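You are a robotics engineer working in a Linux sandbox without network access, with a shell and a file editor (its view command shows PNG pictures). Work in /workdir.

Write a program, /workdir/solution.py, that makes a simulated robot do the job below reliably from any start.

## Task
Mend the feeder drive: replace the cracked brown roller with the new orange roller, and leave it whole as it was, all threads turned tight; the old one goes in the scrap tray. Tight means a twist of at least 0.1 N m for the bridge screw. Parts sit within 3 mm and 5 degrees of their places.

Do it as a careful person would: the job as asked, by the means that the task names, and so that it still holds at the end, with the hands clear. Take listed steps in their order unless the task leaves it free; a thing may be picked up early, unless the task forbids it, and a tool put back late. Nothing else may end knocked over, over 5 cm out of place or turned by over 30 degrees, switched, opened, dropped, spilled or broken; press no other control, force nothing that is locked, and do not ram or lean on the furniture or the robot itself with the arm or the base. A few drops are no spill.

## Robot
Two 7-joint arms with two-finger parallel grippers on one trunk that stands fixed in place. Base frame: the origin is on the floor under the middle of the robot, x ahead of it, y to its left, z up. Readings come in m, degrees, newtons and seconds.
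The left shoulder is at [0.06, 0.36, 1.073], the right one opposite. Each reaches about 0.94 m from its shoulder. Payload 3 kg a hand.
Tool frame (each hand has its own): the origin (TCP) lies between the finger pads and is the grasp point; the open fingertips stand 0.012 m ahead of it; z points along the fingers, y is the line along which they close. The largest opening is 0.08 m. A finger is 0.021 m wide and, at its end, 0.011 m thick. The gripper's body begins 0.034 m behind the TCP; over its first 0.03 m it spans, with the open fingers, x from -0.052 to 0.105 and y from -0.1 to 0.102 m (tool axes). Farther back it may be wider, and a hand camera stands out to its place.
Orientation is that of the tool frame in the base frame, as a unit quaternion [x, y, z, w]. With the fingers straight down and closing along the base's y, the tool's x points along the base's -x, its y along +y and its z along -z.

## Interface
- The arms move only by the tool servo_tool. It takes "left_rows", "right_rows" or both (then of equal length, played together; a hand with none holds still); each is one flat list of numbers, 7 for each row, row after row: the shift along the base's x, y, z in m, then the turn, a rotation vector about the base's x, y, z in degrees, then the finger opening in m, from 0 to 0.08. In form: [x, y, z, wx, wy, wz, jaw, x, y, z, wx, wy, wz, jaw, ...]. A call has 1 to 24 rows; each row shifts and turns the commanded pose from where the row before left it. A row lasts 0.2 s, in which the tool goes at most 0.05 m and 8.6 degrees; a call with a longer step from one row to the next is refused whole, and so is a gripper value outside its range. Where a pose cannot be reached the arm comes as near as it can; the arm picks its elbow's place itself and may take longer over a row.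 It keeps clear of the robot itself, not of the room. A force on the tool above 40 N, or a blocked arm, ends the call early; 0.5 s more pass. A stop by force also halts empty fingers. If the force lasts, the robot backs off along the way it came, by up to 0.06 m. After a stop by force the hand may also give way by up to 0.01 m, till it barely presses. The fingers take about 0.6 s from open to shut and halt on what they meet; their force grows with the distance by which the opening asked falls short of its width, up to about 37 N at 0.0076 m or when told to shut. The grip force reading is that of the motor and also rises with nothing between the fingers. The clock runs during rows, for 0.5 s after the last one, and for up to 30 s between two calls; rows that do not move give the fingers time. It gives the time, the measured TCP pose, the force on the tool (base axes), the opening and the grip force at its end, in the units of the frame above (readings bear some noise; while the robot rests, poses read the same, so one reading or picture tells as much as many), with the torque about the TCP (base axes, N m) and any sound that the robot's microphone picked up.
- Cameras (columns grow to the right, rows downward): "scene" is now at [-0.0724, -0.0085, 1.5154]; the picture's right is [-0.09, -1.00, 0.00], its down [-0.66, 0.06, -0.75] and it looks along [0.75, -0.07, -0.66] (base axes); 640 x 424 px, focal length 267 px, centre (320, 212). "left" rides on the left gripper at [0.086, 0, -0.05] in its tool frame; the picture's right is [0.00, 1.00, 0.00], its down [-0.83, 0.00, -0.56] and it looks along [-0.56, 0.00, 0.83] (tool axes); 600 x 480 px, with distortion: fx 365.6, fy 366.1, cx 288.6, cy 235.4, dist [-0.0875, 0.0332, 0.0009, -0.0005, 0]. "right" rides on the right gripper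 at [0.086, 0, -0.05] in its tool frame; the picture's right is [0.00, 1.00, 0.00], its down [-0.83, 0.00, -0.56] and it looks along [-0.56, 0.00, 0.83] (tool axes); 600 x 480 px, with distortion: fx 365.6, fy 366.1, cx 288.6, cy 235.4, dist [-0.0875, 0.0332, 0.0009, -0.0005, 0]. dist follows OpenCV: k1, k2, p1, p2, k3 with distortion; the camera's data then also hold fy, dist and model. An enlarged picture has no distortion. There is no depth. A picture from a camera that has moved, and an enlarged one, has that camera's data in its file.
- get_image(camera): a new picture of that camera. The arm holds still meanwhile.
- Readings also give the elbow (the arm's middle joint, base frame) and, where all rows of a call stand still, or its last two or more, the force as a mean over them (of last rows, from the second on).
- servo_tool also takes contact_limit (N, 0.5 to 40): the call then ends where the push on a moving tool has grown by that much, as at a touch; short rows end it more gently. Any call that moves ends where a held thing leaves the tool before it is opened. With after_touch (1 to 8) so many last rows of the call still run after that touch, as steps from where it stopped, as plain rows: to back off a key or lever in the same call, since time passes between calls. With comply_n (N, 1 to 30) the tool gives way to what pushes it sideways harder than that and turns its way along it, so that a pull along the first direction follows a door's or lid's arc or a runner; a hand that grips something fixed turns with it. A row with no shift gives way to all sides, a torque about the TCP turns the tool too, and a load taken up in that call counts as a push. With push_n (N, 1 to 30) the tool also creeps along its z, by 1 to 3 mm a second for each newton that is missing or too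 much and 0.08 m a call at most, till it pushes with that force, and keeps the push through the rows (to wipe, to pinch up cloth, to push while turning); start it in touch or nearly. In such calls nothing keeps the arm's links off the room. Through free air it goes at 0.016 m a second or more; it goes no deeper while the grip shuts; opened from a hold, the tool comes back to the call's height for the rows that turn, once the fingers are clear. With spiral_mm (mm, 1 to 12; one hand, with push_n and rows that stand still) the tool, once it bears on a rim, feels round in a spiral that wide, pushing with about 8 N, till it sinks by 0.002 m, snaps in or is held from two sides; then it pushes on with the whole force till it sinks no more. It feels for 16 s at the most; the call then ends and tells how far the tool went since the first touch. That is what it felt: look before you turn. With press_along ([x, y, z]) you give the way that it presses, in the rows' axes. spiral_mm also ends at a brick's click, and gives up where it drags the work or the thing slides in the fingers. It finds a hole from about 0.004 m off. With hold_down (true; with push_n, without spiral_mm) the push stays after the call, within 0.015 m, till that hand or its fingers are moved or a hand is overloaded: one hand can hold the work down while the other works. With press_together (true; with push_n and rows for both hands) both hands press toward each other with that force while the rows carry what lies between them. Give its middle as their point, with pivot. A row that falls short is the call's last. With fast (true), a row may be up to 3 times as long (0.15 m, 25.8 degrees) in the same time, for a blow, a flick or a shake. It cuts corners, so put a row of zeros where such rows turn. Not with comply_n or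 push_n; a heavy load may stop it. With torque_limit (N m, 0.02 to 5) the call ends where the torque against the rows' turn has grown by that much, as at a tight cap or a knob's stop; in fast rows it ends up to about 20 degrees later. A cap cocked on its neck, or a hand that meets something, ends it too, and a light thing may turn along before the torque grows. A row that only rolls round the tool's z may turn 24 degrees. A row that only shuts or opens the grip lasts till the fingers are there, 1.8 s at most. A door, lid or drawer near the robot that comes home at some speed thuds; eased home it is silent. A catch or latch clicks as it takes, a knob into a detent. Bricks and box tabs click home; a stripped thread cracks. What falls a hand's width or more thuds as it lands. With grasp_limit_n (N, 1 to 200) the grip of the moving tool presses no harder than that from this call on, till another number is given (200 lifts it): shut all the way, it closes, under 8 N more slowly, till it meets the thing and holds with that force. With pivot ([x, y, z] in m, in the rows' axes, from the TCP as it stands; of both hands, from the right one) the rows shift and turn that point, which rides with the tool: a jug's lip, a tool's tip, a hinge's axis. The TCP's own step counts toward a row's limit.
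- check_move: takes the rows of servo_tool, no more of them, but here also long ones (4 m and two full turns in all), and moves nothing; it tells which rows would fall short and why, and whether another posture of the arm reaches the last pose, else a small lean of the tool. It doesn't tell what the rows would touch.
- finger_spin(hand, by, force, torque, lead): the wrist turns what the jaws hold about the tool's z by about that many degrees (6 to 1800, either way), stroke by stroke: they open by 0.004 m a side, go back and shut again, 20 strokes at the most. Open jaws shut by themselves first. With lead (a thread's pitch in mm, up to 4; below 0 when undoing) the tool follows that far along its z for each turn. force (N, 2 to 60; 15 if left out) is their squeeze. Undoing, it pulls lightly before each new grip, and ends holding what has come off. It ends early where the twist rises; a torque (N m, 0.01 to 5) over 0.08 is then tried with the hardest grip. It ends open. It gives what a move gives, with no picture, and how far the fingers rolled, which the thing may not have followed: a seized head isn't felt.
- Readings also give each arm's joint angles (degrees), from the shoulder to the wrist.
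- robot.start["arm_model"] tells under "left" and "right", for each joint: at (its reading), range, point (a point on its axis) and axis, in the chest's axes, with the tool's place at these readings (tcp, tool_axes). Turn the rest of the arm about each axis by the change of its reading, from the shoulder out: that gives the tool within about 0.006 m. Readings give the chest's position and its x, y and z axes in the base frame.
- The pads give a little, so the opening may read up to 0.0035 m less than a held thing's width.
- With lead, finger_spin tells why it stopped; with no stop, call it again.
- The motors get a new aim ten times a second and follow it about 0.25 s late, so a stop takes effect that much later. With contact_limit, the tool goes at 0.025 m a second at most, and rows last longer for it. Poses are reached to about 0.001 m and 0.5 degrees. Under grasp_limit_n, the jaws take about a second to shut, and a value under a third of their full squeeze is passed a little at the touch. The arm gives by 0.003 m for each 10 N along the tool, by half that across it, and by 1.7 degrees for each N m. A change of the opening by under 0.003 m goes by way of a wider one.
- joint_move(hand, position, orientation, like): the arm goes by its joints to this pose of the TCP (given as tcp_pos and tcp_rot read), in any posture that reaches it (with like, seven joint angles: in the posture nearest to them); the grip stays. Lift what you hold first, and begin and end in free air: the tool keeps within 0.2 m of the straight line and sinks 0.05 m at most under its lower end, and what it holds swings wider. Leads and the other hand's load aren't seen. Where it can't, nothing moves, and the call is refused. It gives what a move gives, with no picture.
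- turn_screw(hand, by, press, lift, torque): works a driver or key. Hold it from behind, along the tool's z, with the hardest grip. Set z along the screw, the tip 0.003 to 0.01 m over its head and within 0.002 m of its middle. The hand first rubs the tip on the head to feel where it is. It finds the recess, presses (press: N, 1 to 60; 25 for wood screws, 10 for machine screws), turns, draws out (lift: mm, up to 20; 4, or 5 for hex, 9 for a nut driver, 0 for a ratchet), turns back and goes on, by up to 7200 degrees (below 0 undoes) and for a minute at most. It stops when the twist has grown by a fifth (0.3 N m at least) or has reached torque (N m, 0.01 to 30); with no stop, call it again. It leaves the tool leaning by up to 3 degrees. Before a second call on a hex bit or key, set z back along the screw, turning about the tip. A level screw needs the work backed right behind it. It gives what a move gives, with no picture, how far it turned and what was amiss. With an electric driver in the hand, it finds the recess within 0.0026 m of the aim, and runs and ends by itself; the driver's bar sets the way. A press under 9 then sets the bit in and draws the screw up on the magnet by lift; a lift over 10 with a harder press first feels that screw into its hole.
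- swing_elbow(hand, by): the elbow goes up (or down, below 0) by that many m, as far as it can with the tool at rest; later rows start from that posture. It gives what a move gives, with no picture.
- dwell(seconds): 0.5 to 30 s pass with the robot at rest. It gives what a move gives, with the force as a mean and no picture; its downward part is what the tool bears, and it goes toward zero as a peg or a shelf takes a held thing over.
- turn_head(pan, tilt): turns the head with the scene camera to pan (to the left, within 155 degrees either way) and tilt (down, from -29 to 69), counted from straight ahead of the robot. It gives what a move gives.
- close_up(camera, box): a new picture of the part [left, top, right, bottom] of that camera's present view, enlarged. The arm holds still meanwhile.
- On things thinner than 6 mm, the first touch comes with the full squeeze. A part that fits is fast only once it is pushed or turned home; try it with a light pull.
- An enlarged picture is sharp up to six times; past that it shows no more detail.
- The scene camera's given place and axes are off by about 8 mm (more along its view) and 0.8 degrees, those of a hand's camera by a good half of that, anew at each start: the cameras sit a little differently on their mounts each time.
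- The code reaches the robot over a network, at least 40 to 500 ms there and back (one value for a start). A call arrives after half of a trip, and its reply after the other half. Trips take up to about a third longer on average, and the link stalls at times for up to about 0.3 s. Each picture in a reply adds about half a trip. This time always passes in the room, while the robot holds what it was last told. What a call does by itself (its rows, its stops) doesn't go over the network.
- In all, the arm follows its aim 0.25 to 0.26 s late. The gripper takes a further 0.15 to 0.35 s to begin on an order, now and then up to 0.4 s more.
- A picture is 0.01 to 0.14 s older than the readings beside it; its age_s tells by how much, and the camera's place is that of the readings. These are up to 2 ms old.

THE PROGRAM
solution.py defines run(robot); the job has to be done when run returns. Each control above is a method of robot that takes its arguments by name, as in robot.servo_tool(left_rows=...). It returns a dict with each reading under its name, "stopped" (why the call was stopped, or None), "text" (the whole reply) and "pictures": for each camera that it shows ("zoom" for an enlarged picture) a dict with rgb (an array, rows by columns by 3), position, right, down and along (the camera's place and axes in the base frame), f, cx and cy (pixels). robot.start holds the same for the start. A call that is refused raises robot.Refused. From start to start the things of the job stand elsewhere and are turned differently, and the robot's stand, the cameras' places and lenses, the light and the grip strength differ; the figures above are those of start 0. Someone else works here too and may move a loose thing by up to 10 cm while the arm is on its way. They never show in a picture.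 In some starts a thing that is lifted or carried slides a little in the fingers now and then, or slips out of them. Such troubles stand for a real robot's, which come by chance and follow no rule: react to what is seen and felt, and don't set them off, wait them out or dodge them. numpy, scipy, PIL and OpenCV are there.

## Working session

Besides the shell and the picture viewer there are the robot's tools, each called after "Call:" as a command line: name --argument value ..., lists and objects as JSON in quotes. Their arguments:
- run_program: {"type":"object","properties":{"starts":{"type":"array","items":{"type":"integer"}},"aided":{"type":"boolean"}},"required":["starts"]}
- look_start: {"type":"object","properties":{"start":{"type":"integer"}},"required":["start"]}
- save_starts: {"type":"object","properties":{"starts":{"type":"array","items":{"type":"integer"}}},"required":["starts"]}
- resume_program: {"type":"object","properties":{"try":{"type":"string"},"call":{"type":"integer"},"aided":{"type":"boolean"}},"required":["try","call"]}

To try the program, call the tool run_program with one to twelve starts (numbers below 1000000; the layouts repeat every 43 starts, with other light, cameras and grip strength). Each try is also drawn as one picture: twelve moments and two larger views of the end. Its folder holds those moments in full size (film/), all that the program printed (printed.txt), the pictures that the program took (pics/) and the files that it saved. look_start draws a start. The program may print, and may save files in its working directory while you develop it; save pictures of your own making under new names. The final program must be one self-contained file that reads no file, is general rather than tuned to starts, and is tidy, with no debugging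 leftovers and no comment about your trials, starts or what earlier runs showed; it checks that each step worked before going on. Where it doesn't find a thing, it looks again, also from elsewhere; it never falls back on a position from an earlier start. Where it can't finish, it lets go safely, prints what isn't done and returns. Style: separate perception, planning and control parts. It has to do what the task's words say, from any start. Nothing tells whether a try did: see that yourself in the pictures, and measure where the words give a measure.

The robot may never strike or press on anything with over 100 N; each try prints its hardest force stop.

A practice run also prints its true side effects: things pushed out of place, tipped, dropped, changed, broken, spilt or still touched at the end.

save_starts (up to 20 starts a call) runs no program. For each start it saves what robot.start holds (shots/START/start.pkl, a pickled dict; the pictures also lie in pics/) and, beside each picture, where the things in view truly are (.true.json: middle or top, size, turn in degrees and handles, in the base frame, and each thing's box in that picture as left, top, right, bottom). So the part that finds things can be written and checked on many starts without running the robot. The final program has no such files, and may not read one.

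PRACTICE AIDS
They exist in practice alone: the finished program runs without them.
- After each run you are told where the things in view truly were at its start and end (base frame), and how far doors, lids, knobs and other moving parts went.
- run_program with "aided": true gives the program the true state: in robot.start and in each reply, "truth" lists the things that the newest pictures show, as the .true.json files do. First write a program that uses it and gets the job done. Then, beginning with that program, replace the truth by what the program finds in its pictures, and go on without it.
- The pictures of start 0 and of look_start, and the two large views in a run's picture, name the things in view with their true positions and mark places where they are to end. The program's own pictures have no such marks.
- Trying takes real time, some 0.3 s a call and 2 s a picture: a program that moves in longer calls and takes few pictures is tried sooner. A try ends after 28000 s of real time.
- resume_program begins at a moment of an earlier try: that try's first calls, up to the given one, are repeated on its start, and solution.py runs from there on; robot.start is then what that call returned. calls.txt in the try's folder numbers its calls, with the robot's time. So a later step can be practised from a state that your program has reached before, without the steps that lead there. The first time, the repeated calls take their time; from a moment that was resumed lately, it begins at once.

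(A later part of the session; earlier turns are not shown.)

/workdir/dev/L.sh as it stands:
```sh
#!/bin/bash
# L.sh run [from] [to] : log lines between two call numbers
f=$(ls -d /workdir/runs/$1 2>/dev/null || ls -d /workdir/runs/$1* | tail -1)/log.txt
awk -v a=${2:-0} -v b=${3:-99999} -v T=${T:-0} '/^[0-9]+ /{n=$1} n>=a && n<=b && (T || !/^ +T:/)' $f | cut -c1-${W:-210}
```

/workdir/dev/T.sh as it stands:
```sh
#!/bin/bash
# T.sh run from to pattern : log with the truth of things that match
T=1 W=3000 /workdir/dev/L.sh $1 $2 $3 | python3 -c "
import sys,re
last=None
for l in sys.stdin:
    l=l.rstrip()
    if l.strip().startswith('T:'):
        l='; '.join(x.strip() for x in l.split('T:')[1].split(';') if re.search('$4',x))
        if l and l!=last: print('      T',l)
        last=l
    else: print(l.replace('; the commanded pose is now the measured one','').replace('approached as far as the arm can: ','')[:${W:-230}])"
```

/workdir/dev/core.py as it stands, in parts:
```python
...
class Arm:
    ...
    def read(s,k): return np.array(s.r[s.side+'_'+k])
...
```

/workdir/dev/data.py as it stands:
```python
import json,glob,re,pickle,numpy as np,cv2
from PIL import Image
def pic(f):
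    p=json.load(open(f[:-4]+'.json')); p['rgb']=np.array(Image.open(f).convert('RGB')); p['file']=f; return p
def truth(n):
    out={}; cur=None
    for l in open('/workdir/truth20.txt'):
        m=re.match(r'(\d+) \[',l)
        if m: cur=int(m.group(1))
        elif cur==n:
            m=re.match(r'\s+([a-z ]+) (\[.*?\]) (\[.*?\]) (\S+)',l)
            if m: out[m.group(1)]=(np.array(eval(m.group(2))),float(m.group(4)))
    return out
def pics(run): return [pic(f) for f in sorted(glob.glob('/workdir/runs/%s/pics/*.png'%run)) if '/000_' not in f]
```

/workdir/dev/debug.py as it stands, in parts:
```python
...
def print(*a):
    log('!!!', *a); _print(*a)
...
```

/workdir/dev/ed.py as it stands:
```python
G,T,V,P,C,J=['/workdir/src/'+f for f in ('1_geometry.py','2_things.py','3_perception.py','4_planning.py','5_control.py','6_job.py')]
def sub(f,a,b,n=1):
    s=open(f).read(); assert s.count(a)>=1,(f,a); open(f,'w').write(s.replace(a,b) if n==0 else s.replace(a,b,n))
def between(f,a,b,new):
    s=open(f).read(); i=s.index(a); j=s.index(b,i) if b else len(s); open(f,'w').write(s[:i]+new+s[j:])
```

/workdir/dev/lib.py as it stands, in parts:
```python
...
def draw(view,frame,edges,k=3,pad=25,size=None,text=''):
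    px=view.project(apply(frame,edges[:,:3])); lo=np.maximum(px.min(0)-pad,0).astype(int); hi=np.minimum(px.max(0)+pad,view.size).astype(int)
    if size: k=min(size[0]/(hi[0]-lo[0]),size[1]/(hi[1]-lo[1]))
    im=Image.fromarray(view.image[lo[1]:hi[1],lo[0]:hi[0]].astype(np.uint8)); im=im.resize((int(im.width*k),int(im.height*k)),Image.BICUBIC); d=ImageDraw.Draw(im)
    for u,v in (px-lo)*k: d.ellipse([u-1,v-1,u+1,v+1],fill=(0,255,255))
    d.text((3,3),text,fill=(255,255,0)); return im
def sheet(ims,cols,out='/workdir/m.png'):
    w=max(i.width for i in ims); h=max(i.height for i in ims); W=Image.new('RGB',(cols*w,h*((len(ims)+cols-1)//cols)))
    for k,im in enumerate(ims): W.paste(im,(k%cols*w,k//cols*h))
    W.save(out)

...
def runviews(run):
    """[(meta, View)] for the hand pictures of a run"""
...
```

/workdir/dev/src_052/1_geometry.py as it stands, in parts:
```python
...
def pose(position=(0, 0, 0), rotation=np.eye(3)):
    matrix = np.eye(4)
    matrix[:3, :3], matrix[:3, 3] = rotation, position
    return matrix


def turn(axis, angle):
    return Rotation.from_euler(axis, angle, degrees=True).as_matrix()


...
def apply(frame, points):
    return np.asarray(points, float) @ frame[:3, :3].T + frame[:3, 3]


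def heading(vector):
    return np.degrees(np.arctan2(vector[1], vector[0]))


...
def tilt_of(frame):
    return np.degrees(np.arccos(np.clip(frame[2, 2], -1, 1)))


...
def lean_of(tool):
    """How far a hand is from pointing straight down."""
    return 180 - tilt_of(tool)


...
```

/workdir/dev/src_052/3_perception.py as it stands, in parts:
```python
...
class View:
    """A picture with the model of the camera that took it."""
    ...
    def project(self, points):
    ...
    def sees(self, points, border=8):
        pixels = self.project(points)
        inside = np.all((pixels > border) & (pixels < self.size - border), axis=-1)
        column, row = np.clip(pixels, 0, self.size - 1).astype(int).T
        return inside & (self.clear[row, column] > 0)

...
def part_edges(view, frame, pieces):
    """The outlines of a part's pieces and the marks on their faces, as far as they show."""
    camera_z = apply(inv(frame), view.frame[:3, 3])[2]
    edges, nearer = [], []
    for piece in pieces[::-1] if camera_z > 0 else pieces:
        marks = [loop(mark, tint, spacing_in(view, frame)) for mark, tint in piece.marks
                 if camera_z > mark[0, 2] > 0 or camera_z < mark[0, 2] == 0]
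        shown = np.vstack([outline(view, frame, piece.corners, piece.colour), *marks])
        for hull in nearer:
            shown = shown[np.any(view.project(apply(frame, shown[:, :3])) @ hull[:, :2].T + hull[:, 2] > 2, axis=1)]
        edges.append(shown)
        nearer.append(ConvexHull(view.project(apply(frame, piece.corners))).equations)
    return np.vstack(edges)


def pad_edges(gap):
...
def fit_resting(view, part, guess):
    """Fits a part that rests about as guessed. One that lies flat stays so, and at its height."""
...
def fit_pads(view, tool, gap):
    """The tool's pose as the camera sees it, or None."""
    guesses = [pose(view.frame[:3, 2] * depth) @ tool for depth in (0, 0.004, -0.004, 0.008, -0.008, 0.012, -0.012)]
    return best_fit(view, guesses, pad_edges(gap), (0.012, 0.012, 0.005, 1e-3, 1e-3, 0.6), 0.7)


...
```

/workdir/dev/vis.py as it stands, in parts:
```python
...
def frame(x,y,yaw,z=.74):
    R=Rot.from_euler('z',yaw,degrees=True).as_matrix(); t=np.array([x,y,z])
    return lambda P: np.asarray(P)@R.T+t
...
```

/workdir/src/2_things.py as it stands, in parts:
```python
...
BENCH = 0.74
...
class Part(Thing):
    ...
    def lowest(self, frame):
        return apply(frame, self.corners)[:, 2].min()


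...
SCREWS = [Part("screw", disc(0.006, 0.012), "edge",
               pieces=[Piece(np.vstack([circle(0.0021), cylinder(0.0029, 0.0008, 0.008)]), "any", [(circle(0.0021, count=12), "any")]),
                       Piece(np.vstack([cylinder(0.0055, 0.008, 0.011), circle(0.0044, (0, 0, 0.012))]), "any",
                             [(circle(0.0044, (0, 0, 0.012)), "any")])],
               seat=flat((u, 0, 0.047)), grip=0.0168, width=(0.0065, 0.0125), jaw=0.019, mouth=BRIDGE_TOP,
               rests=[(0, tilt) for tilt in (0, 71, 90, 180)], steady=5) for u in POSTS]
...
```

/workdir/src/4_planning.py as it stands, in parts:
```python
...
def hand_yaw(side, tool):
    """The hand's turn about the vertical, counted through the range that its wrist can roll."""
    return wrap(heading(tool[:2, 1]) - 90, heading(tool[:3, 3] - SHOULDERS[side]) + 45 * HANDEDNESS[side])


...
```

```bash
cd /workdir; for s in 44 56; do echo == $s; T=1 W=3000 dev/L.sh 054_start$s | python3 -c "
import sys,re
last=None;n=None
for l in sys.stdin:
    if l.strip().startswith('T:'):
        t='; '.join(x.strip() for x in l.split('T:')[1].split(';') if 'screwb' in x)
        if t and t!=last: print(n,t)
        last=t or last
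    elif re.match(r'\d+ ',l): n=l[:60].strip()
" | head -30; done
```

```text
== 44
3 turn_head None look_over_bench.survey.overviews screwb [782, 23, 789] -139.0/0; screwb [677, -69, 789] -139.0/0
28 get_image right pull_drive_near.slide_drive.sight_drive screwb [759, -57, 789] -139.0/0; screwb [654, -149, 789] -139.0/0
71 get_image right take_out.take_off.sight_drive screwb [760, -56, 789] -139.0/0; screwb [655, -148, 793] 96.0/0
82 get_image right undo.straddle.sight_drive screwb [760, -56, 789] -139.0/0; screwb [692, -336, 746] 126.0/0
123 get_image right take_out.take_off.sight_drive screwb [759, -56, 793] 102.0/0; screwb [692, -336, 746] 126.0/0
135 get_image right take_off.sight_drive screwb [752, -352, 746] -167.0/0; screwb [692, -336, 746] 126.0/0
147 get_image right take_off.sight_drive screwb [675, -366, 744] -106.0/71; screwb [692, -336, 746] 126.0/0
172 get_image left pick_up.find.measure screwb [692, -336, 746] 126.0/0
189 get_image right pick_up.find.measure screwb [675, -366, 744] -106.0/71; screwb [692, -336, 746] 126.0/0
198 get_image right put_on.sight_drive screwb [692, -336, 746] 126.0/0
221 get_image right pick_up.find.measure screwb [675, -366, 744] -106.0/71; screwb [692, -336, 746] 126.0/0
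228 get_image right put_on.sight_drive screwb [676, -371, 744] 161.0/71; screwb [692, -336, 746] 126.0/0
263 get_image right put_in.put_on.sight_drive screwb [676, -371, 744] 161.0/71; screwb [654, -148, 808] 61.0/1
278 get_image right run_in.straddle.sight_drive screwb [676, -371, 744] 161.0/71; screwb [654, -149, 793] 61.0/0
288 r put_in.run_in t549 [ 654.2 -148.8  805.3] y-72/0.3 F [ screwb [676, -371, 744] 161.0/71; screwb [654, -148, 793] 180.0/0
292 r put_in.run_in t558 [ 653.8 -147.8  805.1] y-72/0.3 F [ screwb [676, -371, 744] 161.0/71; screwb [654, -148, 792] -59.0/0
296 r put_in.run_in t568 [ 653.  -148.6  805.2] y-72/0.4 F [ screwb [676, -371, 744] 161.0/71; screwb [654, -148, 791] 59.0/0
300 r put_in.run_in t577 [ 652.7 -148.6  804.4] y-73/0.1 F [ screwb [676, -371, 744] 161.0/71; screwb [654, -148, 791] 176.0/0
304 r put_in.run_in t586 [ 653.2 -147.3  804.1] y-72/0.3 F [ screwb [676, -371, 744] 161.0/71; screwb [654, -148, 790] -67.0/0
308 r put_in.run_in t596 [ 652.4 -148.2  804.4] y-72/0.3 F [ screwb [676, -371, 744] 161.0/71; screwb [654, -148, 789] 52.0/0
312 r put_in.run_in t603 [ 654.1 -148.2  805.1] y147/0.5 F [ screwb [676, -371, 744] 161.0/71; screwb [654, -148, 789] 48.0/0
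320 get_image right pick_up.find.measure screwb [676, -371, 744] 161.0/71
345 get_image right pick_up.find.leads screwb [676, -371, 744] 161.0/71; screwb [654, -148, 789] 48.0/0
361 get_image right pick_up.find.measure screwb [676, -371, 744] 161.0/71
373 get_image right find.leads.overviews screwb [676, -371, 744] 161.0/71; screwb [654, -148, 789] 48.0/0
387 get_image right pick_up.find.measure screwb [654, -148, 789] 48.0/0
411 get_image right pick_up.find.measure screwb [676, -371, 744] 161.0/71; screwb [654, -148, 789] 48.0/0
417 get_image right pick_up.find.measure screwb [654, -148, 789] 48.0/0
429 get_image right pick_up.find.leads screwb [676, -371, 744] 161.0/71; screwb [654, -148, 789] 48.0/0
436 get_image right pick_up.find.measure screwb [654, -148, 789] 48.0/0
== 56
3 turn_head None look_over_bench.survey.overviews screwb [680, 51, 789] -73.0/0; screwb [720, -84, 789] -73.0/0
60 get_image right take_out.take_off.sight_drive screwb [679, 52, 789] -75.0/0; screwb [716, -83, 793] 167.0/0
71 get_image right undo.straddle.sight_drive screwb [679, 52, 789] -75.0/0; screwb [719, -201, 746] 107.0/0
118 get_image right take_out.take_off.sight_drive screwb [681, 49, 793] 77.0/0; screwb [719, -201, 746] 107.0/0
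129 get_image right take_off.sight_drive screwb [736, -170, 746] 146.0/0; screwb [650, -166, 744] 85.0/71
288 close_up right pick_up.find.measure screwb [736, -170, 746] 146.0/0
289 get_image right pick_up.find.measure screwb [736, -170, 746] 146.0/0; screwb [650, -166, 744] 85.0/71
320 get_image right pick_up.find.measure screwb [650, -166, 744] 85.0/71
335 get_image right pick_up.find.leads screwb [736, -170, 746] 146.0/0; screwb [650, -166, 744] 85.0/71
339 get_image right pick_up.find.measure screwb [736, -170, 746] 146.0/0
344 get_image right pick_up.find.measure screwb [650, -166, 744] 85.0/71
347 get_image right pick_up.find.leads screwb [736, -170, 746] 146.0/0; screwb [650, -166, 744] 85.0/71
367 get_image right pick_up.find.measure screwb [650, -166, 744] 85.0/71
371 get_image right pick_up.find.measure screwb [736, -170, 746] 146.0/0; screwb [650, -166, 744] 85.0/71
383 get_image right pick_up.find.measure screwb [650, -166, 744] 85.0/71
386 get_image right find.leads.overviews screwb [736, -170, 746] 146.0/0; screwb [650, -166, 744] 85.0/71
396 get_image right pick_up.find.measure screwb [736, -170, 746] 146.0/0
399 get_image left find.leads.overviews screwb [736, -170, 746] 146.0/0; screwb [650, -166, 744] 85.0/71
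```

```bash
cd /workdir; W=190 dev/T.sh 054_start44 123 148 "screwb|bridges"; echo; W=190 dev/T.sh 054_start56 118 129 "screwb"
```

```text
123 get_image right take_out.take_off.sight_drive
      T bridges [706, -102, 797] -138.0/0; screwb [759, -56, 793] 102.0/0; screwb [692, -336, 746] 126.0/0
      search orange [ 700. -228.  740.] y0 q1.06
      fit fit_part [ 700.4 -237.2  750.5] y0.0/0.0 q0.15 d [ 0.4 -9.2  0. ]
      fit fit_part [ 699.4 -246.7  750.5] y0.0/0.0 q0.89 d [-1.  -9.5 -0. ]
      fit fit_drive [ 705.8 -101.9  739.3] y-138.7/0.1 q0.89 d [ 0.7 -1.2 -0.9]
124 r take_out.take_off.move t247 [758.2 -56.2 834.4] y-49/0.3 F [-0.3, -0.1, 0.0] Mz 0.01 g 0.0187
125 r take_out.take_off.feel t249 [760.2 -56.5 803.2] y-49/0.3 F [-0.2, -0.6, 0.5] Mz -0.01 g 0.0187
126 r take_out.take_off.grip t250 [760.2 -56.6 803.3] y-49/0.3 F [-0.3, 0.2, 1.3] Mz 0.01 g 0.0096
127 r take_out.take_off.feel t251 [759.3 -55.5 807.3] y-49/0.3 F [0.4, 0.6, -0.7] Mz -0.01 g 0.0096
128 r take_out.take_off.feel t253 [758.2 -57.4 816.2] y-49/0.3 F [0.3, -0.3, -1.0] Mz 0.0 g 0.0096
129 r take_off.lay_down.travel t258 [ 752.1 -291.5  832.6] y23/0.2 F [-0.7, 0.4, 0.5] Mz -0.01 g 0.0096
130 r take_off.lay_down.travel t261 [ 750.3 -350.   780.1] y41/0.3 F [-0.2, 0.1, -0.3] Mz 0.02 g 0.0096
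131 r take_off.lay_down.feel t263 [ 752.  -350.7  757.4] y41/0.3 F [-0.5, -0.4, -0.3] Mz -0.02 g 0.0096 stopped in row 8 (right hand): touch
132 r take_off.lay_down.grip t264 [ 752.  -350.7  757.4] y41/0.3 F [-0.2, 0.7, -0.3] Mz 0.01 g 0.0188
133 r take_off.lay_down.move t266 [ 750.4 -350.4  797.6] y41/0.3 F [-0.6, 0.2, 0.5] Mz -0.01 g 0.0188
===== 133 take off the bridge
134 r take_off.sight_drive.travel t270 [ 706.4 -103.2  853.5] y-49/0.2 F [-0.6, -0.5, 0.1] Mz 0.01 g 0.0295
135 get_image right take_off.sight_drive
      T bridges [707, -102, 797] -138.0/0; screwb [752, -352, 746] -167.0/0; screwb [692, -336, 746] 126.0/0
      search orange [ 698. -232.  740.] y0 q0.93
      fit fit_part [ 699.2 -239.2  750.5] y0.0/0.0 q0.20 d [ 1.2 -7.2 -0. ]
      fit fit_part [ 700.5 -248.7  750.5] y0.0/0.0 q0.98 d [ 1.3 -9.6 -0. ]
      fit fit_drive [ 707.4 -102.1  739.9] y-138.6/0.1 q0.83 d [-1.1  1.2  0.6]
136 r take_off.move t271 [ 707.  -100.7  840.1] y-49/0.2 F [-1.0, 0.3, 1.0] Mz -0.01 g 0.0295
137 r take_off.feel t273 [ 707.1 -101.6  811.1] y-49/0.2 F [0.4, 0.3, 0.4] Mz 0.02 g 0.0295
138 r take_off.grip t275 [ 707.1 -101.6  811.1] y-49/0.2 F [0.9, 0.4, -0.2] Mz 0.02 g 0.0154
139 r take_off.feel t276 [ 706.3 -101.9  812.9] y-49/0.2 F [-0.2, -0.7, -1.6] Mz 0.01 g 0.0154
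140 r take_off.feel t277 [707.7 -99.7 825.4] y-49/0.2 F [-0.2, -0.4, -1.6] Mz -0.02 g 0.0154
141 r take_off.lay_down.travel t283 [ 751.6 -340.2  976.7] y-49/0.2 F [-1.1, 0.0, -0.9] Mz -0.01 g 0.0154
142 r take_off.lay_down.travel t287 [ 763.3 -408.1  789.4] y-49/0.2 F [-0.4, 0.0, -2.1] Mz 0.03 g 0.0154
143 r take_off.lay_down.feel t289 [ 764.9 -408.1  763.2] y-49/0.2 F [0.9, -0.3, -1.0] Mz -0.01 g 0.0154 stopped in row 8 (right hand): touch
144 r take_off.lay_down.grip t291 [ 765.  -408.1  763.2] y-49/0.1 F [0.1, -0.2, -0.2] Mz -0.02 g 0.0304
145 r take_off.lay_down.move t292 [ 763.9 -406.2  802. ] y-49/0.2 F [-0.5, 0.1, 0.3] Mz 0.02 g 0.0304
===== 145 take off the spacer
146 r take_off.sight_drive.travel t298 [ 689.  -117.2  829.6] y-49/0.1 F [-0.2, 0.6, 0.1] Mz 0.0 g 0.0324
147 get_image right take_off.sight_drive
      T bridges [764, -408, 750] -139.0/0; screwb [675, -366, 744] -106.0/71; screwb [692, -336, 746] 126.0/0
      search orange [ 690. -236.  740.] y0 q0.67
      fit fit_part [ 697.8 -239.9  750.5] y0.0/0.0 q0.18 d [ 7.8 -3.9  0. ]
      fit fit_part [ 700.1 -249.   750.5] y-0.0/0.0 q0.85 d [ 2.3 -9.1  0. ]
      fit fit_drive [ 707.1 -102.2  740.5] y-138.7/0.1 q0.86 d [ 0.3 -0.2  0.6]
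148 r take_off.move t299 [ 690.1 -117.2  821.6] y-49/0.1 F [-0.8, 0.1, 0.7] Mz -0.01 g 0.0324

118 get_image right take_out.take_off.sight_drive
      T screwb [681, 49, 793] 77.0/0; screwb [719, -201, 746] 107.0/0
      search orange [ 538. -402.  740.] y0 q0.00
      fit fit_drive [696.9 -17.  739.7] y-74.5/0.0 q0.72 d [ 0.3 -1.5 -0.6]
      fit fit_drive [696.9 -17.  739.7] y-74.5/0.0 q0.72 d [ 0.3 -1.5 -0.6]
      fit fit_drive [696.9 -17.  739.7] y-74.5/0.0 q0.72 d [ 0.3 -1.5 -0.6]
      fit fit_drive [696.9 -17.  739.7] y-74.5/0.0 q0.72 d [ 0.2 -1.5 -0.6]
      fit fit_drive [696.9 -17.  739.7] y-74.5/0.0 q0.72 d [ 0.4 -1.5 -0.6]
119 r take_out.take_off.move t238 [679.1  50.3 834.2] y15/0.0 F [0.1, 0.8, 0.4] Mz 0.0 g 0.0183
120 r take_out.take_off.feel t240 [678.8  50.7 803.7] y15/0.0 F [-0.1, -0.2, 0.4] Mz 0.01 g 0.0183
121 r take_out.take_off.grip t241 [678.8  50.6 803.8] y15/0.0 F [0.6, -0.8, 0.1] Mz -0.03 g 0.0093
122 r take_out.take_off.feel t242 [679.7  50.5 807.5] y15/0.0 F [0.0, -0.1, -0.1] Mz -0.01 g 0.0093
123 r take_out.take_off.feel t244 [680.   50.2 816.5] y15/0.0 F [1.4, 0.1, 0.9] Mz -0.01 g 0.0093
124 r take_off.lay_down.travel t249 [ 733.8 -168.9  782.5] y75/0.3 F [0.3, 0.6, -0.2] Mz -0.03 g 0.0093
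125 r take_off.lay_down.feel t251 [ 735.5 -169.   757.9] y75/0.4 F [-0.5, 0.9, 0.2] Mz -0.01 g 0.0093 stopped in row 8 (right hand): touch
126 r take_off.lay_down.grip t253 [ 735.5 -169.1  757.8] y76/0.3 F [-0.3, -0.3, 0.2] Mz 0.02 g 0.0193
127 r take_off.lay_down.move t254 [ 735.3 -168.7  793.7] y76/0.3 F [0.5, -1.3, -0.5] Mz -0.01 g 0.0193
===== 127 take off the bridge
128 r take_off.sight_drive.travel t257 [697.3 -16.7 852. ] y16/0.6 F [-0.1, -0.7, -0.1] Mz 0.01 g 0.0305
129 get_image right take_off.sight_drive
      T screwb [736, -170, 746] 146.0/0; screwb [650, -166, 744] 85.0/71
      search orange [ 538. -402.  740.] y0 q0.00
      fit fit_drive [697.8 -17.3 740. ] y-74.7/0.1 q0.83 d [0.5 0.8 0.3]
```

```bash
cd /workdir; W=170 dev/T.sh 054_start56 286 330 "screwb" | grep -v "fit fit_part"
```

```text
286 r put_on.move t523 [699.2 -16.9 848.4] y16/0.3 F [0.7, -0.7, 0.5] Mz 0.01 g 0.0301
===== 286 put in the first screw
287 r pick_up.find.travel t527 [ 719.8 -201.2  807.8] y-60/0.2 F [0.0, -0.1, 0.4] Mz 0.03 g 0.0293
288 close_up right pick_up.find.measure
      T screwb [736, -170, 746] 146.0/0
289 get_image right pick_up.find.measure
      T screwb [736, -170, 746] 146.0/0; screwb [650, -166, 744] 85.0/71
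      search edge [ 768. -246.  740.] y0 q0.98
290 close_up right pick_up.find.measure
      locate screw (array([ 772.9, -256.1,  746. ]), 'y-0/0 q0.31')
291 r pick_up.find.travel t532 [ 771.6 -251.9  926.3] y-60/24.2 F [0.1, 0.3, 0.1] Mz -0.01 g 0.0293
292 close_up right pick_up.find.measure
293 get_image right pick_up.find.measure
      search edge [ 771. -252.  740.] y0 q0.91
294 close_up right pick_up.find.measure
      locate screw (array([ 773.9, -259.6,  740.8]), 'y90/77 q0.35')
295 r pick_up.find.travel t540 [ 775.2 -259.5  971.5] y-0/16.0 F [-0.7, 0.3, -0.2] Mz 0.0 g 0.0293
296 close_up right pick_up.find.measure
297 get_image right pick_up.find.measure
      T screwb [736, -170, 746] 146.0/0; screwb [650, -166, 744] 85.0/71
      search edge [ 766. -260.  740.] y0 q0.89
298 close_up right pick_up.find.measure
      locate screw (array([ 778.1, -261.5,  748. ]), 'y-179/90 q0.44')
299 r pick_up.find.travel t546 [ 778.6 -258.6  926.8] y91/32.2 F [-0.4, -0.1, 1.5] Mz -0.03 g 0.0293
300 close_up right pick_up.find.measure
301 get_image right pick_up.find.measure
      search edge [ 816. -229.  740.] y0 q0.09
302 close_up right pick_up.find.measure
      locate screw None
303 r find.leads.travel t553 [ 638.8 -198.3  939. ] y0/0.1 F [0.7, 0.3, -0.5] Mz -0.01 g 0.0802
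304 get_image right pick_up.find.leads
      search edge [ 646. -168.  740.] y0 q1.01
305 r pick_up.find.travel t558 [ 645.6 -170.6  808. ] y90/0.2 F [0.5, -0.3, -0.7] Mz 0.0 g 0.029
306 close_up right pick_up.find.measure
307 get_image right pick_up.find.measure
      search edge [ 650. -174.  740.] y0 q1.05
308 close_up right pick_up.find.measure
      locate screw (array([ 649.5, -170.1,  745.4]), 'y57/92 q0.41')
309 r pick_up.find.travel t567 [ 653.6 -169.6  805.6] y-33/32.0 F [-0.8, -0.2, -0.2] Mz 0.02 g 0.029
310 r pick_up.find.travel t568 [ 653.4 -169.8  805.5] y-33/31.9 F [0.2, 0.2, 0.0] Mz -0.01 g 0.029
311 close_up right pick_up.find.measure
312 r put_on.pick_up.travel t571 [ 652.2 -168.   787.9] y-24/32.1 F [0.2, -0.3, -0.7] Mz -0.01 g 0.029
313 r put_on.pick_up.feel t573 [ 652.8 -168.7  776. ] y-24/32.1 F [-0.7, -0.8, 0.9] Mz -0.02 g 0.029 stopped in row 5 (right hand): touch
!!! Trying to put in the first screw: something is in the way of the screw
314 l recover.withdraw.grip t574 [ 449.   450.5 1079.6] y0/0.1 F [-0.3, -0.4, -1.1] Mz 0.01 g 0.0461
315 r recover.withdraw.grip t575 [ 652.9 -168.7  776. ] y-24/32.1 F [0.6, 0.3, 0.1] Mz 0.0 g 0.029
316 r recover.withdraw t577 [ 650.7 -167.6  825.2] y-24/32.1 F [0.2, 0.5, -0.6] Mz 0.01 g 0.029
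317 r pick_up.find.travel t582 [ 648.3 -169.6  803.6] y156/31.7 F [1.0, 0.5, 1.1] Mz 0.02 g 0.029
318 r pick_up.find.travel t584 [ 648.  -169.7  803.1] y156/31.7 F [-0.8, 0.8, 0.2] Mz 0.01 g 0.029
319 close_up right pick_up.find.measure
320 get_image right pick_up.find.measure
      T screwb [650, -166, 744] 85.0/71
      search edge [ 657. -171.  740.] y0 q0.90
321 close_up right pick_up.find.measure
      locate screw (array([ 648.2, -164.9,  741.2]), 'y60/64 q0.73')
322 r pick_up.find.travel t590 [ 649.4 -166.2  801.9] y152/24.2 F [-0.1, 0.5, 0.4] Mz -0.03 g 0.029
323 close_up right pick_up.find.measure
324 r put_on.pick_up.travel t592 [ 651.4 -164.5  786.5] y150/24.4 F [-0.9, -0.8, 0.3] Mz 0.01 g 0.029
325 r put_on.pick_up.feel t594 [ 650.8 -165.2  768.1] y150/24.2 F [-0.5, -0.8, -0.4] Mz 0.01 g 0.029 stopped in row 6 (right hand): touch
!!! Trying to put in the first screw: something is in the way of the screw
326 l recover.withdraw.grip t595 [ 449.   450.5 1079.6] y0/0.1 F [0.1, -0.5, 0.1] Mz 0.0 g 0.0461
327 r recover.withdraw.grip t596 [ 650.9 -165.1  768.2] y150/24.1 F [0.8, -0.3, 0.2] Mz -0.01 g 0.029
328 r recover.withdraw t598 [ 649.2 -165.7  818.8] y150/24.1 F [0.9, 0.5, 0.1] Mz 0.0 g 0.029
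329 r pick_up.find.travel t604 [ 649.2 -165.4  818.6] y-16/1.9 F [-0.1, -0.1, 0.4] Mz -0.02 g 0.029
330 r pick_up.find.travel t605 [ 650.2 -165.   799.2] y-30/0.3 F [0.2, -0.4, -0.2] Mz 0.02 g 0.029
```

```bash
cd /workdir; W=150 dev/T.sh 054_start44 317 405 "screwb" | grep -v "fit fit_part" | grep -v " travel\|\.travel"
```

```text
317 r run_in.leave_screw.roll t610 [ 654.9 -148.6  835. ] y-50/0.3 F [0.0, -0.4, 0.3] Mz 0.04 g 0.0186
===== 317 put in the second screw
319 close_up right pick_up.find.measure
      T screwb [676, -371, 744] 161.0/71; screwb [654, -148, 789] 48.0/0
320 get_image right pick_up.find.measure
      T screwb [676, -371, 744] 161.0/71
      search edge [ 794. -314.  740.] y0 q0.52
321 close_up right pick_up.find.measure
      locate screw None
323 get_image right pick_up.find.leads
      search edge [ 672. -370.  740.] y0 q1.02
325 close_up right pick_up.find.measure
326 get_image right pick_up.find.measure
      search edge [ 670. -372.  740.] y0 q1.02
327 close_up right pick_up.find.measure
      locate screw (array([ 671.2, -371.8,  746. ]), 'y-0/180 q0.31')
329 close_up right pick_up.find.measure
330 get_image right pick_up.find.measure
      search edge [ 673. -372.  740.] y0 q0.97
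331 close_up right pick_up.find.measure
      locate screw (array([ 671.6, -372.5,  746. ]), 'y-0/0 q0.33')
333 close_up right pick_up.find.measure
334 get_image right pick_up.find.measure
      search edge [ 670. -373.  740.] y0 q1.03
335 close_up right pick_up.find.measure
      locate screw (array([ 671.5, -372.4,  746. ]), 'y-0/180 q0.34')
337 close_up right pick_up.find.measure
338 get_image right pick_up.find.measure
      search edge [ 674. -372.  740.] y0 q0.97
339 close_up right pick_up.find.measure
      locate screw (array([ 672.2, -372.4,  746. ]), 'y-0/0 q0.32')
      search edge [ 880. -494.  740.] y0 q0.91
341 close_up right pick_up.find.measure
342 get_image right pick_up.find.measure
      search edge [ 870. -514.  740.] y0 q0.11
343 close_up right pick_up.find.measure
      locate screw None
345 get_image right pick_up.find.leads
      T screwb [676, -371, 744] 161.0/71; screwb [654, -148, 789] 48.0/0
      search edge [ 602. -222.  740.] y0 q0.86
347 close_up right pick_up.find.measure
348 get_image right pick_up.find.measure
      search edge [ 564. -268.  740.] y0 q0.65
349 close_up right pick_up.find.measure
      locate screw None
      search edge [ 820. -308.  740.] y0 q0.85
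352 close_up right pick_up.find.measure
353 get_image right pick_up.find.measure
      search edge [ 818. -312.  740.] y0 q0.92
354 close_up right pick_up.find.measure
      locate screw None
358 close_up scene find.leads.overviews
      T screwb [676, -371, 744] 161.0/71; screwb [654, -148, 789] 48.0/0
      search edge [ 584. -560.  740.] y0 q1.02
360 close_up right pick_up.find.measure
361 get_image right pick_up.find.measure
      T screwb [676, -371, 744] 161.0/71
      search edge [ 602. -590.  740.] y0 q0.74
362 close_up right pick_up.find.measure
      locate screw (array([ 599.8, -594.6,  749.9]), 'y179/93 q0.35')
364 close_up right pick_up.find.measure
365 get_image right pick_up.find.measure
      search edge [ 610. -623.  740.] y0 q0.73
366 close_up right pick_up.find.measure
      locate screw None
      search edge [ 642. -588.  740.] y0 q0.99
368 close_up right pick_up.find.measure
369 get_image right pick_up.find.measure
      T screwb [676, -371, 744] 161.0/71
      search edge [ 682. -598.  740.] y0 q0.72
370 close_up right pick_up.find.measure
      locate screw None
373 get_image right find.leads.overviews
      T screwb [676, -371, 744] 161.0/71; screwb [654, -148, 789] 48.0/0
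      search edge [ 970. -154.  740.] y0 q0.95
      search edge [818. -52. 740.] y0 q0.92
377 close_up right pick_up.find.measure
378 get_image right pick_up.find.measure
      search edge [868. -50. 740.] y0 q0.66
379 close_up right pick_up.find.measure
      locate screw None
381 get_image right find.leads.overviews
      T screwb [676, -371, 744] 161.0/71; screwb [654, -148, 789] 48.0/0
      search edge [ 700. -154.  740.] y0 q1.00
386 close_up right pick_up.find.measure
387 get_image right pick_up.find.measure
      T screwb [654, -148, 789] 48.0/0
      search edge [ 722. -116.  740.] y0 q0.77
388 close_up right pick_up.find.measure
      locate screw None
      search edge [826. -74. 740.] y0 q0.97
391 close_up right pick_up.find.measure
392 get_image right pick_up.find.measure
      search edge [800. -92. 740.] y0 q0.75
393 close_up right pick_up.find.measure
      locate screw None
395 get_image left find.leads.overviews
      T screwb [654, -148, 789] 48.0/0
      search edge [792. -88. 740.] y0 q1.02
399 close_up right pick_up.find.measure
400 get_image right pick_up.find.measure
      search edge [778. -64. 740.] y0 q0.91
401 close_up right pick_up.find.measure
      locate screw None
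      search edge [536. -76. 740.] y0 q0.93
403 close_up right pick_up.find.measure
404 get_image right pick_up.find.measure
      search edge [578. -90. 740.] y0 q0.78
405 close_up right pick_up.find.measure
      locate screw None
!!! Trying to put in the second screw: can't find the screw
```

```bash
cd /workdir; cat > dev/t41.py <<'E'
exec(open('/workdir/dev/lib.py').read())
import sys
ims=[]
for a in sys.argv[1:]:
    run,ns=a.split(':'); ns=[int(x) for x in ns.split(',')]
    for m,v in runviews(run):
        if m['n'] in ns:
            im=Image.fromarray(v.image.astype(np.uint8)); im=im.resize((400,320),Image.LANCZOS); ImageDraw.Draw(im).text((3,3),f"{run} {m['n']} {v.size}",fill=(255,255,0)); ims.append(im)
sheet(ims,4)
E
python3 dev/t41.py 054_start44:323,326,327,331 054_start56:304,308,321,290 054_start56:289,307,311,323
```

```text
(no output)
```

View /workdir/m.png

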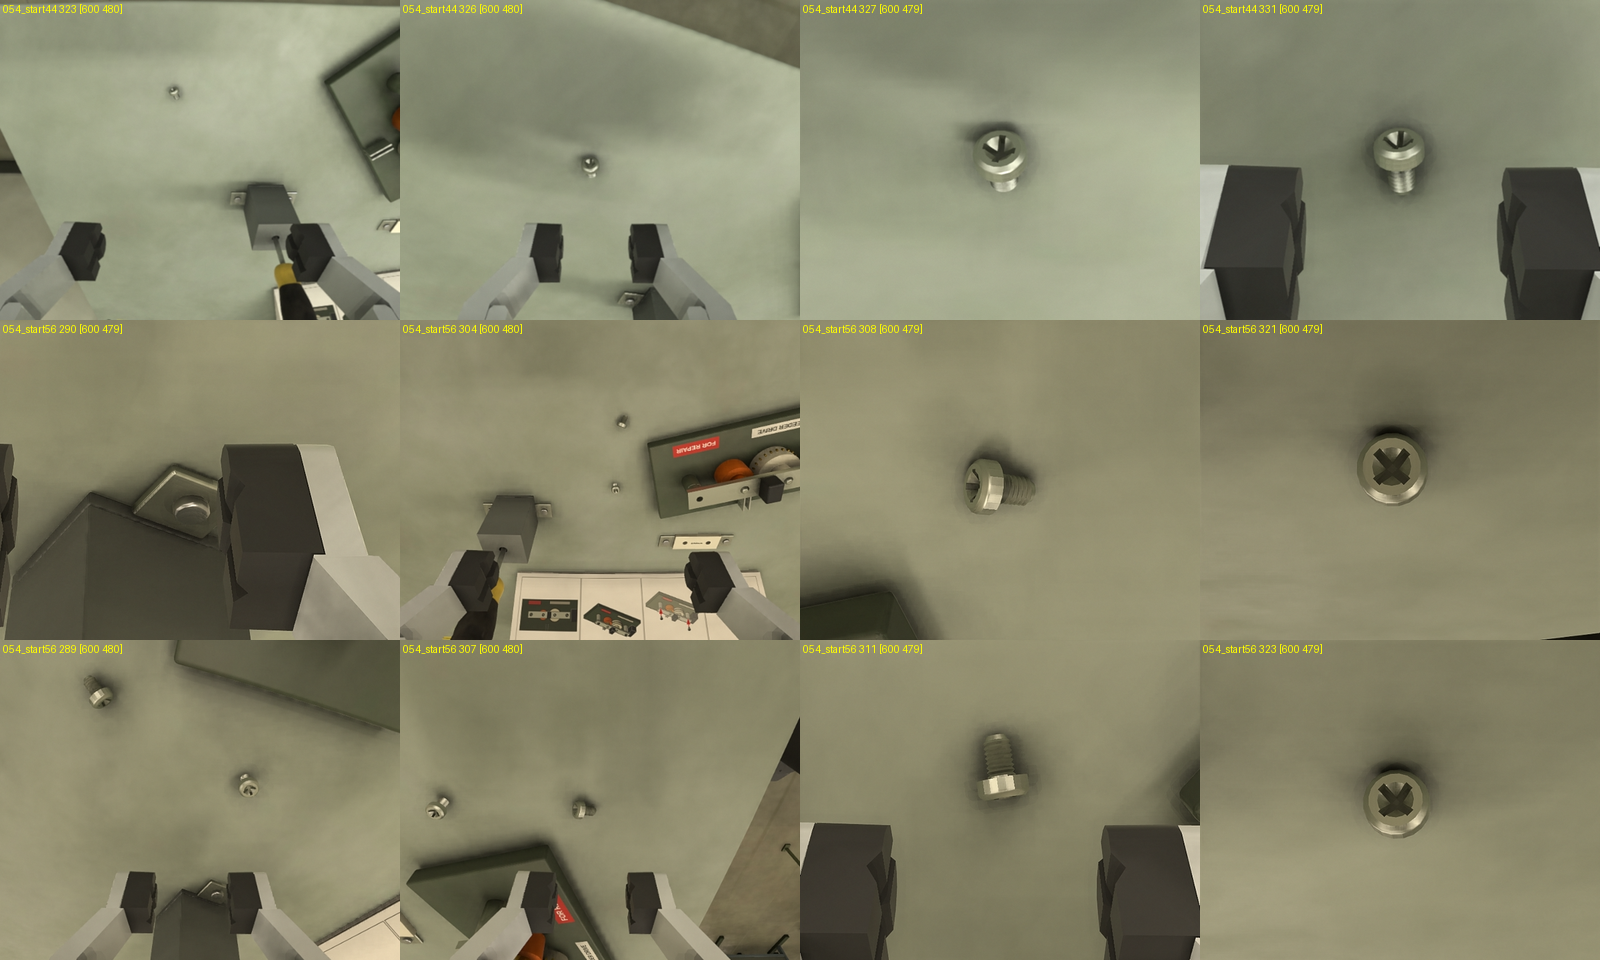

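```bash
cd /workdir; cat dev/t25.py; cat > dev/t42.py <<'E'
exec(open('/workdir/dev/lib.py').read())
import sys,time
S=SCREWS[0]
ims=[]
for a in sys.argv[1:]:
    run,ns=a.split(':'); ns=[int(x) for x in ns.split(',')]
    for m,v in runviews(run):
        if m['n'] in ns:
            ray=v.ray(v.size/2); c=v.frame[:3,3]; p=c+ray*(0.745-c[2])/ray[2]
            res=[]
            for roll in (0,71,90,180):
                for yaw in range(0,360,15 if roll%180 else 360):
                    local=pose(rotation=turn('xyz',(roll,0,yaw))); local=pose(-apply(local,(0,0,.007)))@local
                    h=BENCH-S.lowest(local); g=pose(c+ray*(h-c[2])/ray[2])@local
                    T,q=fit_resting(v,S,g); res.append((q,roll,yaw,T))
            res.sort(key=lambda r:-r[0])
            print(run,m['n'],[(round(q,2),r,y,round(tilt_of(T)),round(heading(T[:,2]))) for q,r,y,T in res[:6]],[round(r[0],2) for r in res if r[1] in(0,180)])
            T=res[0][3]; ims.append(draw(v,T,part_edges(v,T,S.pieces),size=(400,400),text=f"{m['n']} {res[0][0]:.2f}"))
sheet(ims,4)
E
OMP_NUM_THREADS=1 python3 dev/t42.py 054_start44:327,331 054_start56:308,321,290,311,294,298
```

```text
# locate dropped things in hand views:  t25.py kind runs... 
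exec(open('/workdir/dev/lib.py').read())
import time,os
from multiprocessing import Pool
TN={'steel bridge':BRIDGE,'brass spacer':SPACER,'cracked brown roller':OLD_ROLLER,'new orange roller':NEW_ROLLER,'bridge screw':SCREWS[0]}
cases=[]; seen=set()
for run in sum((sorted(glob.glob('/workdir/runs/%s*'%r)) for r in sys.argv[2:]),[]):
  for m,v in runviews(run.split('/')[-1]):
    if 'sight' in m['who'] or 'calib' in m['who'] or 'survey' in m['who'] or 'tip' in m['who'] or 'driver' in m['who']: continue
    T=[t for t in m['truth'] or [] if t['name'] in TN and norm(np.array(t['centre'][:2])-m['aim'][:2,3])<.03 and m['aim'][2,3]<.88]
    for t in T:
        key=(run,t['name'],t['tilt'],'zoom' in v.file,round(hand_yaw('right',m['aim'])/40))
        if key not in seen and sys.argv[1] in t['name'] and (sys.argv[1]!='screw' or 'zoom' in v.file) and v.sees(np.array([t['centre']]),30)[0]: cases.append((run[14:],m,v,t)); seen.add(key)
def one(i):
    run,m,v,t=cases[i]; part=TN[t['name']]; c=np.array(t['centre']); t0=time.time()
    T,q=search(v,clues_for(part),around(pose(c),.012 if 'zoom' in v.file else .03),(0,),.002)
    F=locate(v,part,apply(T,(0,0,.75*part.height)),m['places']['feeder drive'])
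    name='%s %d%s z%.0f t%d'%(run[:3]+run[9:],m['n'],'z'*('zoom' in v.file),c[2]*1e3-740,t['tilt'])
    if F is None: F=T; s=name+' q%.2f NONE BAD'%q
    else:
        q2=fit_resting(v,part,F)[1]; mid=(0,0,part.height/2)
        tilt=tilt_of(F); tt=t['tilt'] if part in (BRIDGE,SCREWS[0]) else min(t['tilt'],180-t['tilt']); tilt=tilt if part in (BRIDGE,SCREWS[0]) else min(tilt,180-tilt)
        e=(apply(F,mid)-c)*1e3
        s='%s>%.0f q%.2f/%.2f %s %.0fs %s'%(name,tilt,q,q2,np.round(e).astype(int),time.time()-t0,'BAD' if abs(tt-tilt)>10 or norm(e)>4.5 else '')
    return s,draw(v,F,part_edges(v,F,part.pieces),size=(300,200) if part is BRIDGE else (200,200),text=s)
with Pool() as p: R=p.map(one,range(len(cases)))
bad=[r for r in R if 'BAD' in r[0]]
for s,_ in (R if os.environ.get('A') else bad): print(s)
print(len(bad),'of',len(R))
sheet([im for s,im in (bad+[r for r in R if 'BAD' not in r[0]])[:int(os.environ.get("N",8))]],4)
054_start44 327 [(np.float64(0.55), 71, 300, 73, -160), (np.float64(0.43), 90, 0, 94, -82), (np.float64(0.39), 71, 270, 70, 175), (np.float64(0.36), 71, 285, 72, -177), (np.float64(0.35), 71, 165, 75, 66), (np.float64(0.35), 90, 300, 95, -156)] [np.float64(0.31), np.float64(0.26)]
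054_start44 331 [(np.float64(0.64), 71, 285, 73, -160), (np.float64(0.63), 71, 300, 73, -160), (np.float64(0.44), 90, 15, 91, -80), (np.float64(0.41), 71, 75, 73, -21), (np.float64(0.41), 71, 240, 61, 152), (np.float64(0.4), 71, 165, 76, 72)] [np.float64(0.34), np.float64(0.34)]
054_start56 290 [(np.float64(0.52), 90, 120, 89, 39), (np.float64(0.4), 90, 270, 93, 180), (np.float64(0.39), 90, 135, 91, 38), (np.float64(0.38), 71, 225, 56, 134), (np.float64(0.36), 90, 225, 87, 119), (np.float64(0.36), 90, 90, 96, -5)] [np.float64(0.31), np.float64(0.23)]
054_start56 294 [(np.float64(0.46), 90, 180, 119, 90), (np.float64(0.45), 90, 165, 119, 90), (np.float64(0.43), 90, 195, 119, 90), (np.float64(0.42), 90, 210, 119, 90), (np.float64(0.37), 90, 225, 119, 90), (np.float64(0.34), 90, 120, 89, 34)] [np.float64(0.09), np.float64(0.05)]
054_start56 298 [(np.float64(0.62), 71, 180, 90, 91), (np.float64(0.62), 90, 210, 90, 92), (np.float64(0.62), 90, 240, 101, -180), (np.float64(0.6), 90, 195, 90, 91), (np.float64(0.6), 90, 255, 101, 180), (np.float64(0.6), 90, 270, 101, 180)] [np.float64(0.23), np.float64(0.21)]
054_start56 308 [(np.float64(0.56), 71, 75, 74, -21), (np.float64(0.52), 71, 285, 73, -174), (np.float64(0.52), 71, 270, 73, -174), (np.float64(0.51), 90, 285, 73, -174), (np.float64(0.43), 90, 60, 89, -32), (np.float64(0.41), 90, 180, 92, 96)] [np.float64(0.34), np.float64(0.22)]
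054_start56 311 [(np.float64(0.7), 71, 75, 71, -23), (np.float64(0.48), 71, 60, 74, -26), (np.float64(0.46), 90, 60, 74, -28), (np.float64(0.38), 71, 45, 74, -31), (np.float64(0.37), 90, 165, 87, 64), (np.float64(0.36), 71, 195, 70, 104)] [np.float64(0.27), np.float64(0.24)]
054_start56 321 [(np.float64(0.88), 71, 75, 71, -23), (np.float64(0.73), 71, 45, 64, -28), (np.float64(0.72), 71, 60, 64, -28), (np.float64(0.49), 71, 30, 55, -62), (np.float64(0.49), 90, 45, 85, -41), (np.float64(0.47), 71, 15, 58, -61)] [np.float64(0.21), np.float64(0.2)]
```

View /workdir/m.png

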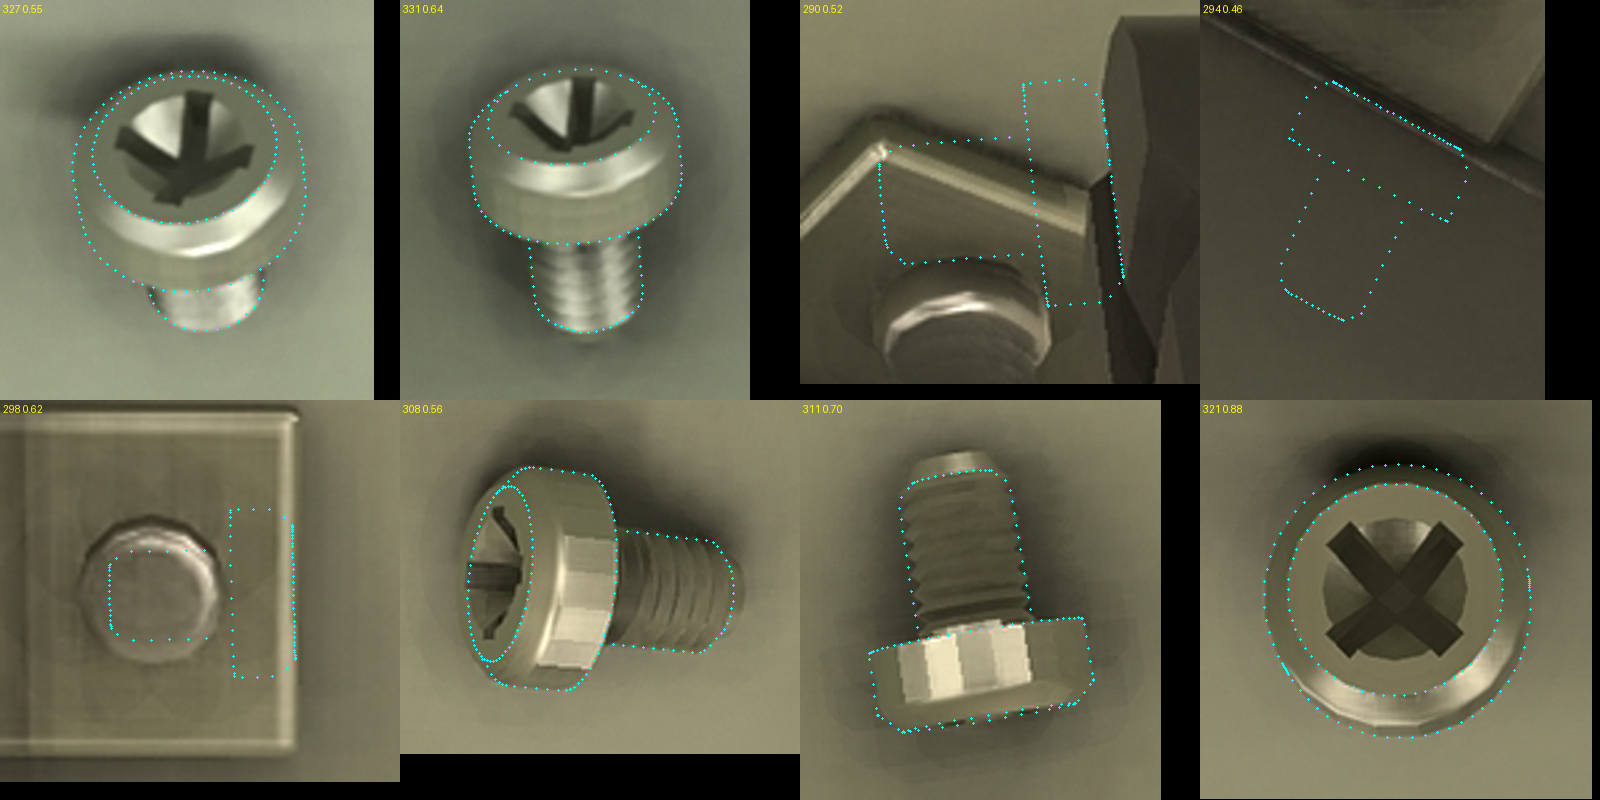

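```bash
cd /workdir; cp -r src dev/src_054; cat > /tmp/p.py <<'E'
exec(open('/workdir/dev/ed.py').read())
sub(V,'''        nearer.append(ConvexHull(view.project(apply(frame, piece.corners))).equations)
    return np.vstack(edges)
''','''        nearer.append(ConvexHull(view.project(apply(frame, piece.corners))).equations)
    edges = np.vstack(edges)
    return edges[np.sort(np.unique(view.project(apply(frame, edges[:, :3])) // 4, axis=0, return_index=True)[1])]
''')
sub(V,'''for depth in (0, 0.004, -0.004, 0.008, -0.008, 0.012, -0.012)]''','''for depth in sorted(np.arange(-0.03, 0.031, 0.003), key=abs)]''')
E
python3 /tmp/p.py; cat > dev/mk_screws.py <<'E'
# dataset of screw close-ups: view, point, truth
exec(open('/workdir/dev/lib.py').read())
import os
cases=[]; seen=set()
for run in sorted(glob.glob('/workdir/runs/0[3-9][0-9]_*')):
    if not os.path.exists(run+'/meta.pkl'): continue
    try: vs=runviews(run.split('/')[-1])
    except Exception as e: continue
    for m,v in vs:
        if 'zoom' not in v.file or 'find.measure' not in m['who'] or not m['truth'] and 0: continue
        c=v.frame[:3,3]; ray=v.ray(v.size/2)
        T=[t for t in m['truth'] or [] if t['name']=='bridge screw' and norm(v.project(np.array(t['centre']))-v.size/2)<70]
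        if T:
            t=T[0]; key=(run,tuple(np.round(t['centre'],2)),round(t['tilt']/10),round(hand_yaw('right',m['aim'])/30),round(lean_of(m['aim'])/15),round(m['aim'][2,3]/.04))
            p=np.array(t['centre']); p=c+(p-c)*(0.749-c[2])/(p[2]-c[2])
        else:
            t=None; p=c+ray*(0.749-c[2])/ray[2]; key=(run,tuple(np.round(p/.015)))
            if any(x['name']=='bridge screw' and v.sees(np.array([x['centre']]),-30)[0] for x in m['truth'] or []): continue
        if key in seen: continue
        seen.add(key); cases.append(dict(run=run.split('/')[-1],n=m['n'],file=v.file,frame=v.frame,point=p,truth=t,drive=m['places']['feeder drive'],stack=m['stack']))
pickle.dump(cases,open('/workdir/dev/screws.pkl','wb'))
from collections import Counter
print(Counter((round(c['truth']['centre'][2]*1e3),round(c['truth']['tilt'])) if c['truth'] else None for c in cases))
E
python3 dev/mk_screws.py
```

```text
Counter({None: 548, (746, 0): 34, (744, 71): 9, (789, 0): 6, (763, 0): 2, (761, 71): 1, (744, 69): 1})
```

```bash
cd /workdir; cat > dev/mk_screws.py <<'E'
# dataset of screw close-ups: view, point, truth
exec(open('/workdir/dev/lib.py').read())
import os
cases=[]; seen=set()
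for run in sorted(glob.glob('/workdir/runs/0[3-9][0-9]_*')):
    if not os.path.exists(run+'/meta.pkl'): continue
    try: vs=runviews(run.split('/')[-1])
    except Exception as e: continue
    if not any(m['truth'] for m,v in vs): continue
    for m,v in vs:
        if 'zoom' not in v.file or 'find' not in m['who']: continue
        c=v.frame[:3,3]; ray=v.ray(v.size/2)
        near=[t for k,_ in sorted(vs,key=lambda x:abs(x[0]['n']-m['n'])) if abs(k['n']-m['n'])<=2 for t in k['truth'] or [] if t['name']=='bridge screw']
        far=[t for k,_ in vs if abs(k['n']-m['n'])<=60 for t in k['truth'] or [] if t['name']=='bridge screw']
        T=[t for t in near if norm(v.project(np.array(t['centre']))-v.size/2)<110]
        if T:
            t=T[0]; key=(run,tuple(np.round(t['centre'],2)),round(t['tilt']/10),round(hand_yaw('right',m['aim'])/30),round(lean_of(m['aim'])/15),round(m['aim'][2,3]/.04))
            p=np.array(t['centre']); p=c+(p-c)*(0.749-c[2])/(p[2]-c[2])
        else:
            t=None; p=c+ray*(0.749-c[2])/ray[2]; key=(run,tuple(np.round(p/.02)))
            if any(v.sees(np.array([x['centre']]),-30)[0] for x in far): continue
        if key in seen: continue
        seen.add(key); cases.append(dict(run=run.split('/')[-1],n=m['n'],file=v.file,frame=v.frame,point=p,truth=t,drive=m['places']['feeder drive'],stack=m['stack']))
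pickle.dump(cases,open('/workdir/dev/screws.pkl','wb'))
from collections import Counter
print(Counter((round(c['truth']['centre'][2]*1e3),round(c['truth']['tilt'])) if c['truth'] else None for c in cases))
ims=[]
for c in cases:
    t=c['truth']
    if t and not (t['tilt']<3 and t['centre'][2]<.75):
        v=View(data.pic(c['file']),c['frame']); u,w=v.project(np.array(t['centre'])); im=Image.fromarray(v.image.astype(np.uint8)).crop((u-100,w-100,u+100,w+100)).resize((160,160)); ImageDraw.Draw(im).text((2,2),f"{c['run'][:3]}_{c['run'][9:]} {c['n']} z{t['centre'][2]*1e3:.0f} t{t['tilt']}",fill=(255,255,0)); ims.append(im)
sheet(ims[:60],10)
E
python3 dev/mk_screws.py
```

```text
Counter({None: 500, (746, 0): 34, (744, 71): 9, (789, 0): 6, (763, 0): 2, (761, 71): 1, (744, 69): 1})
```

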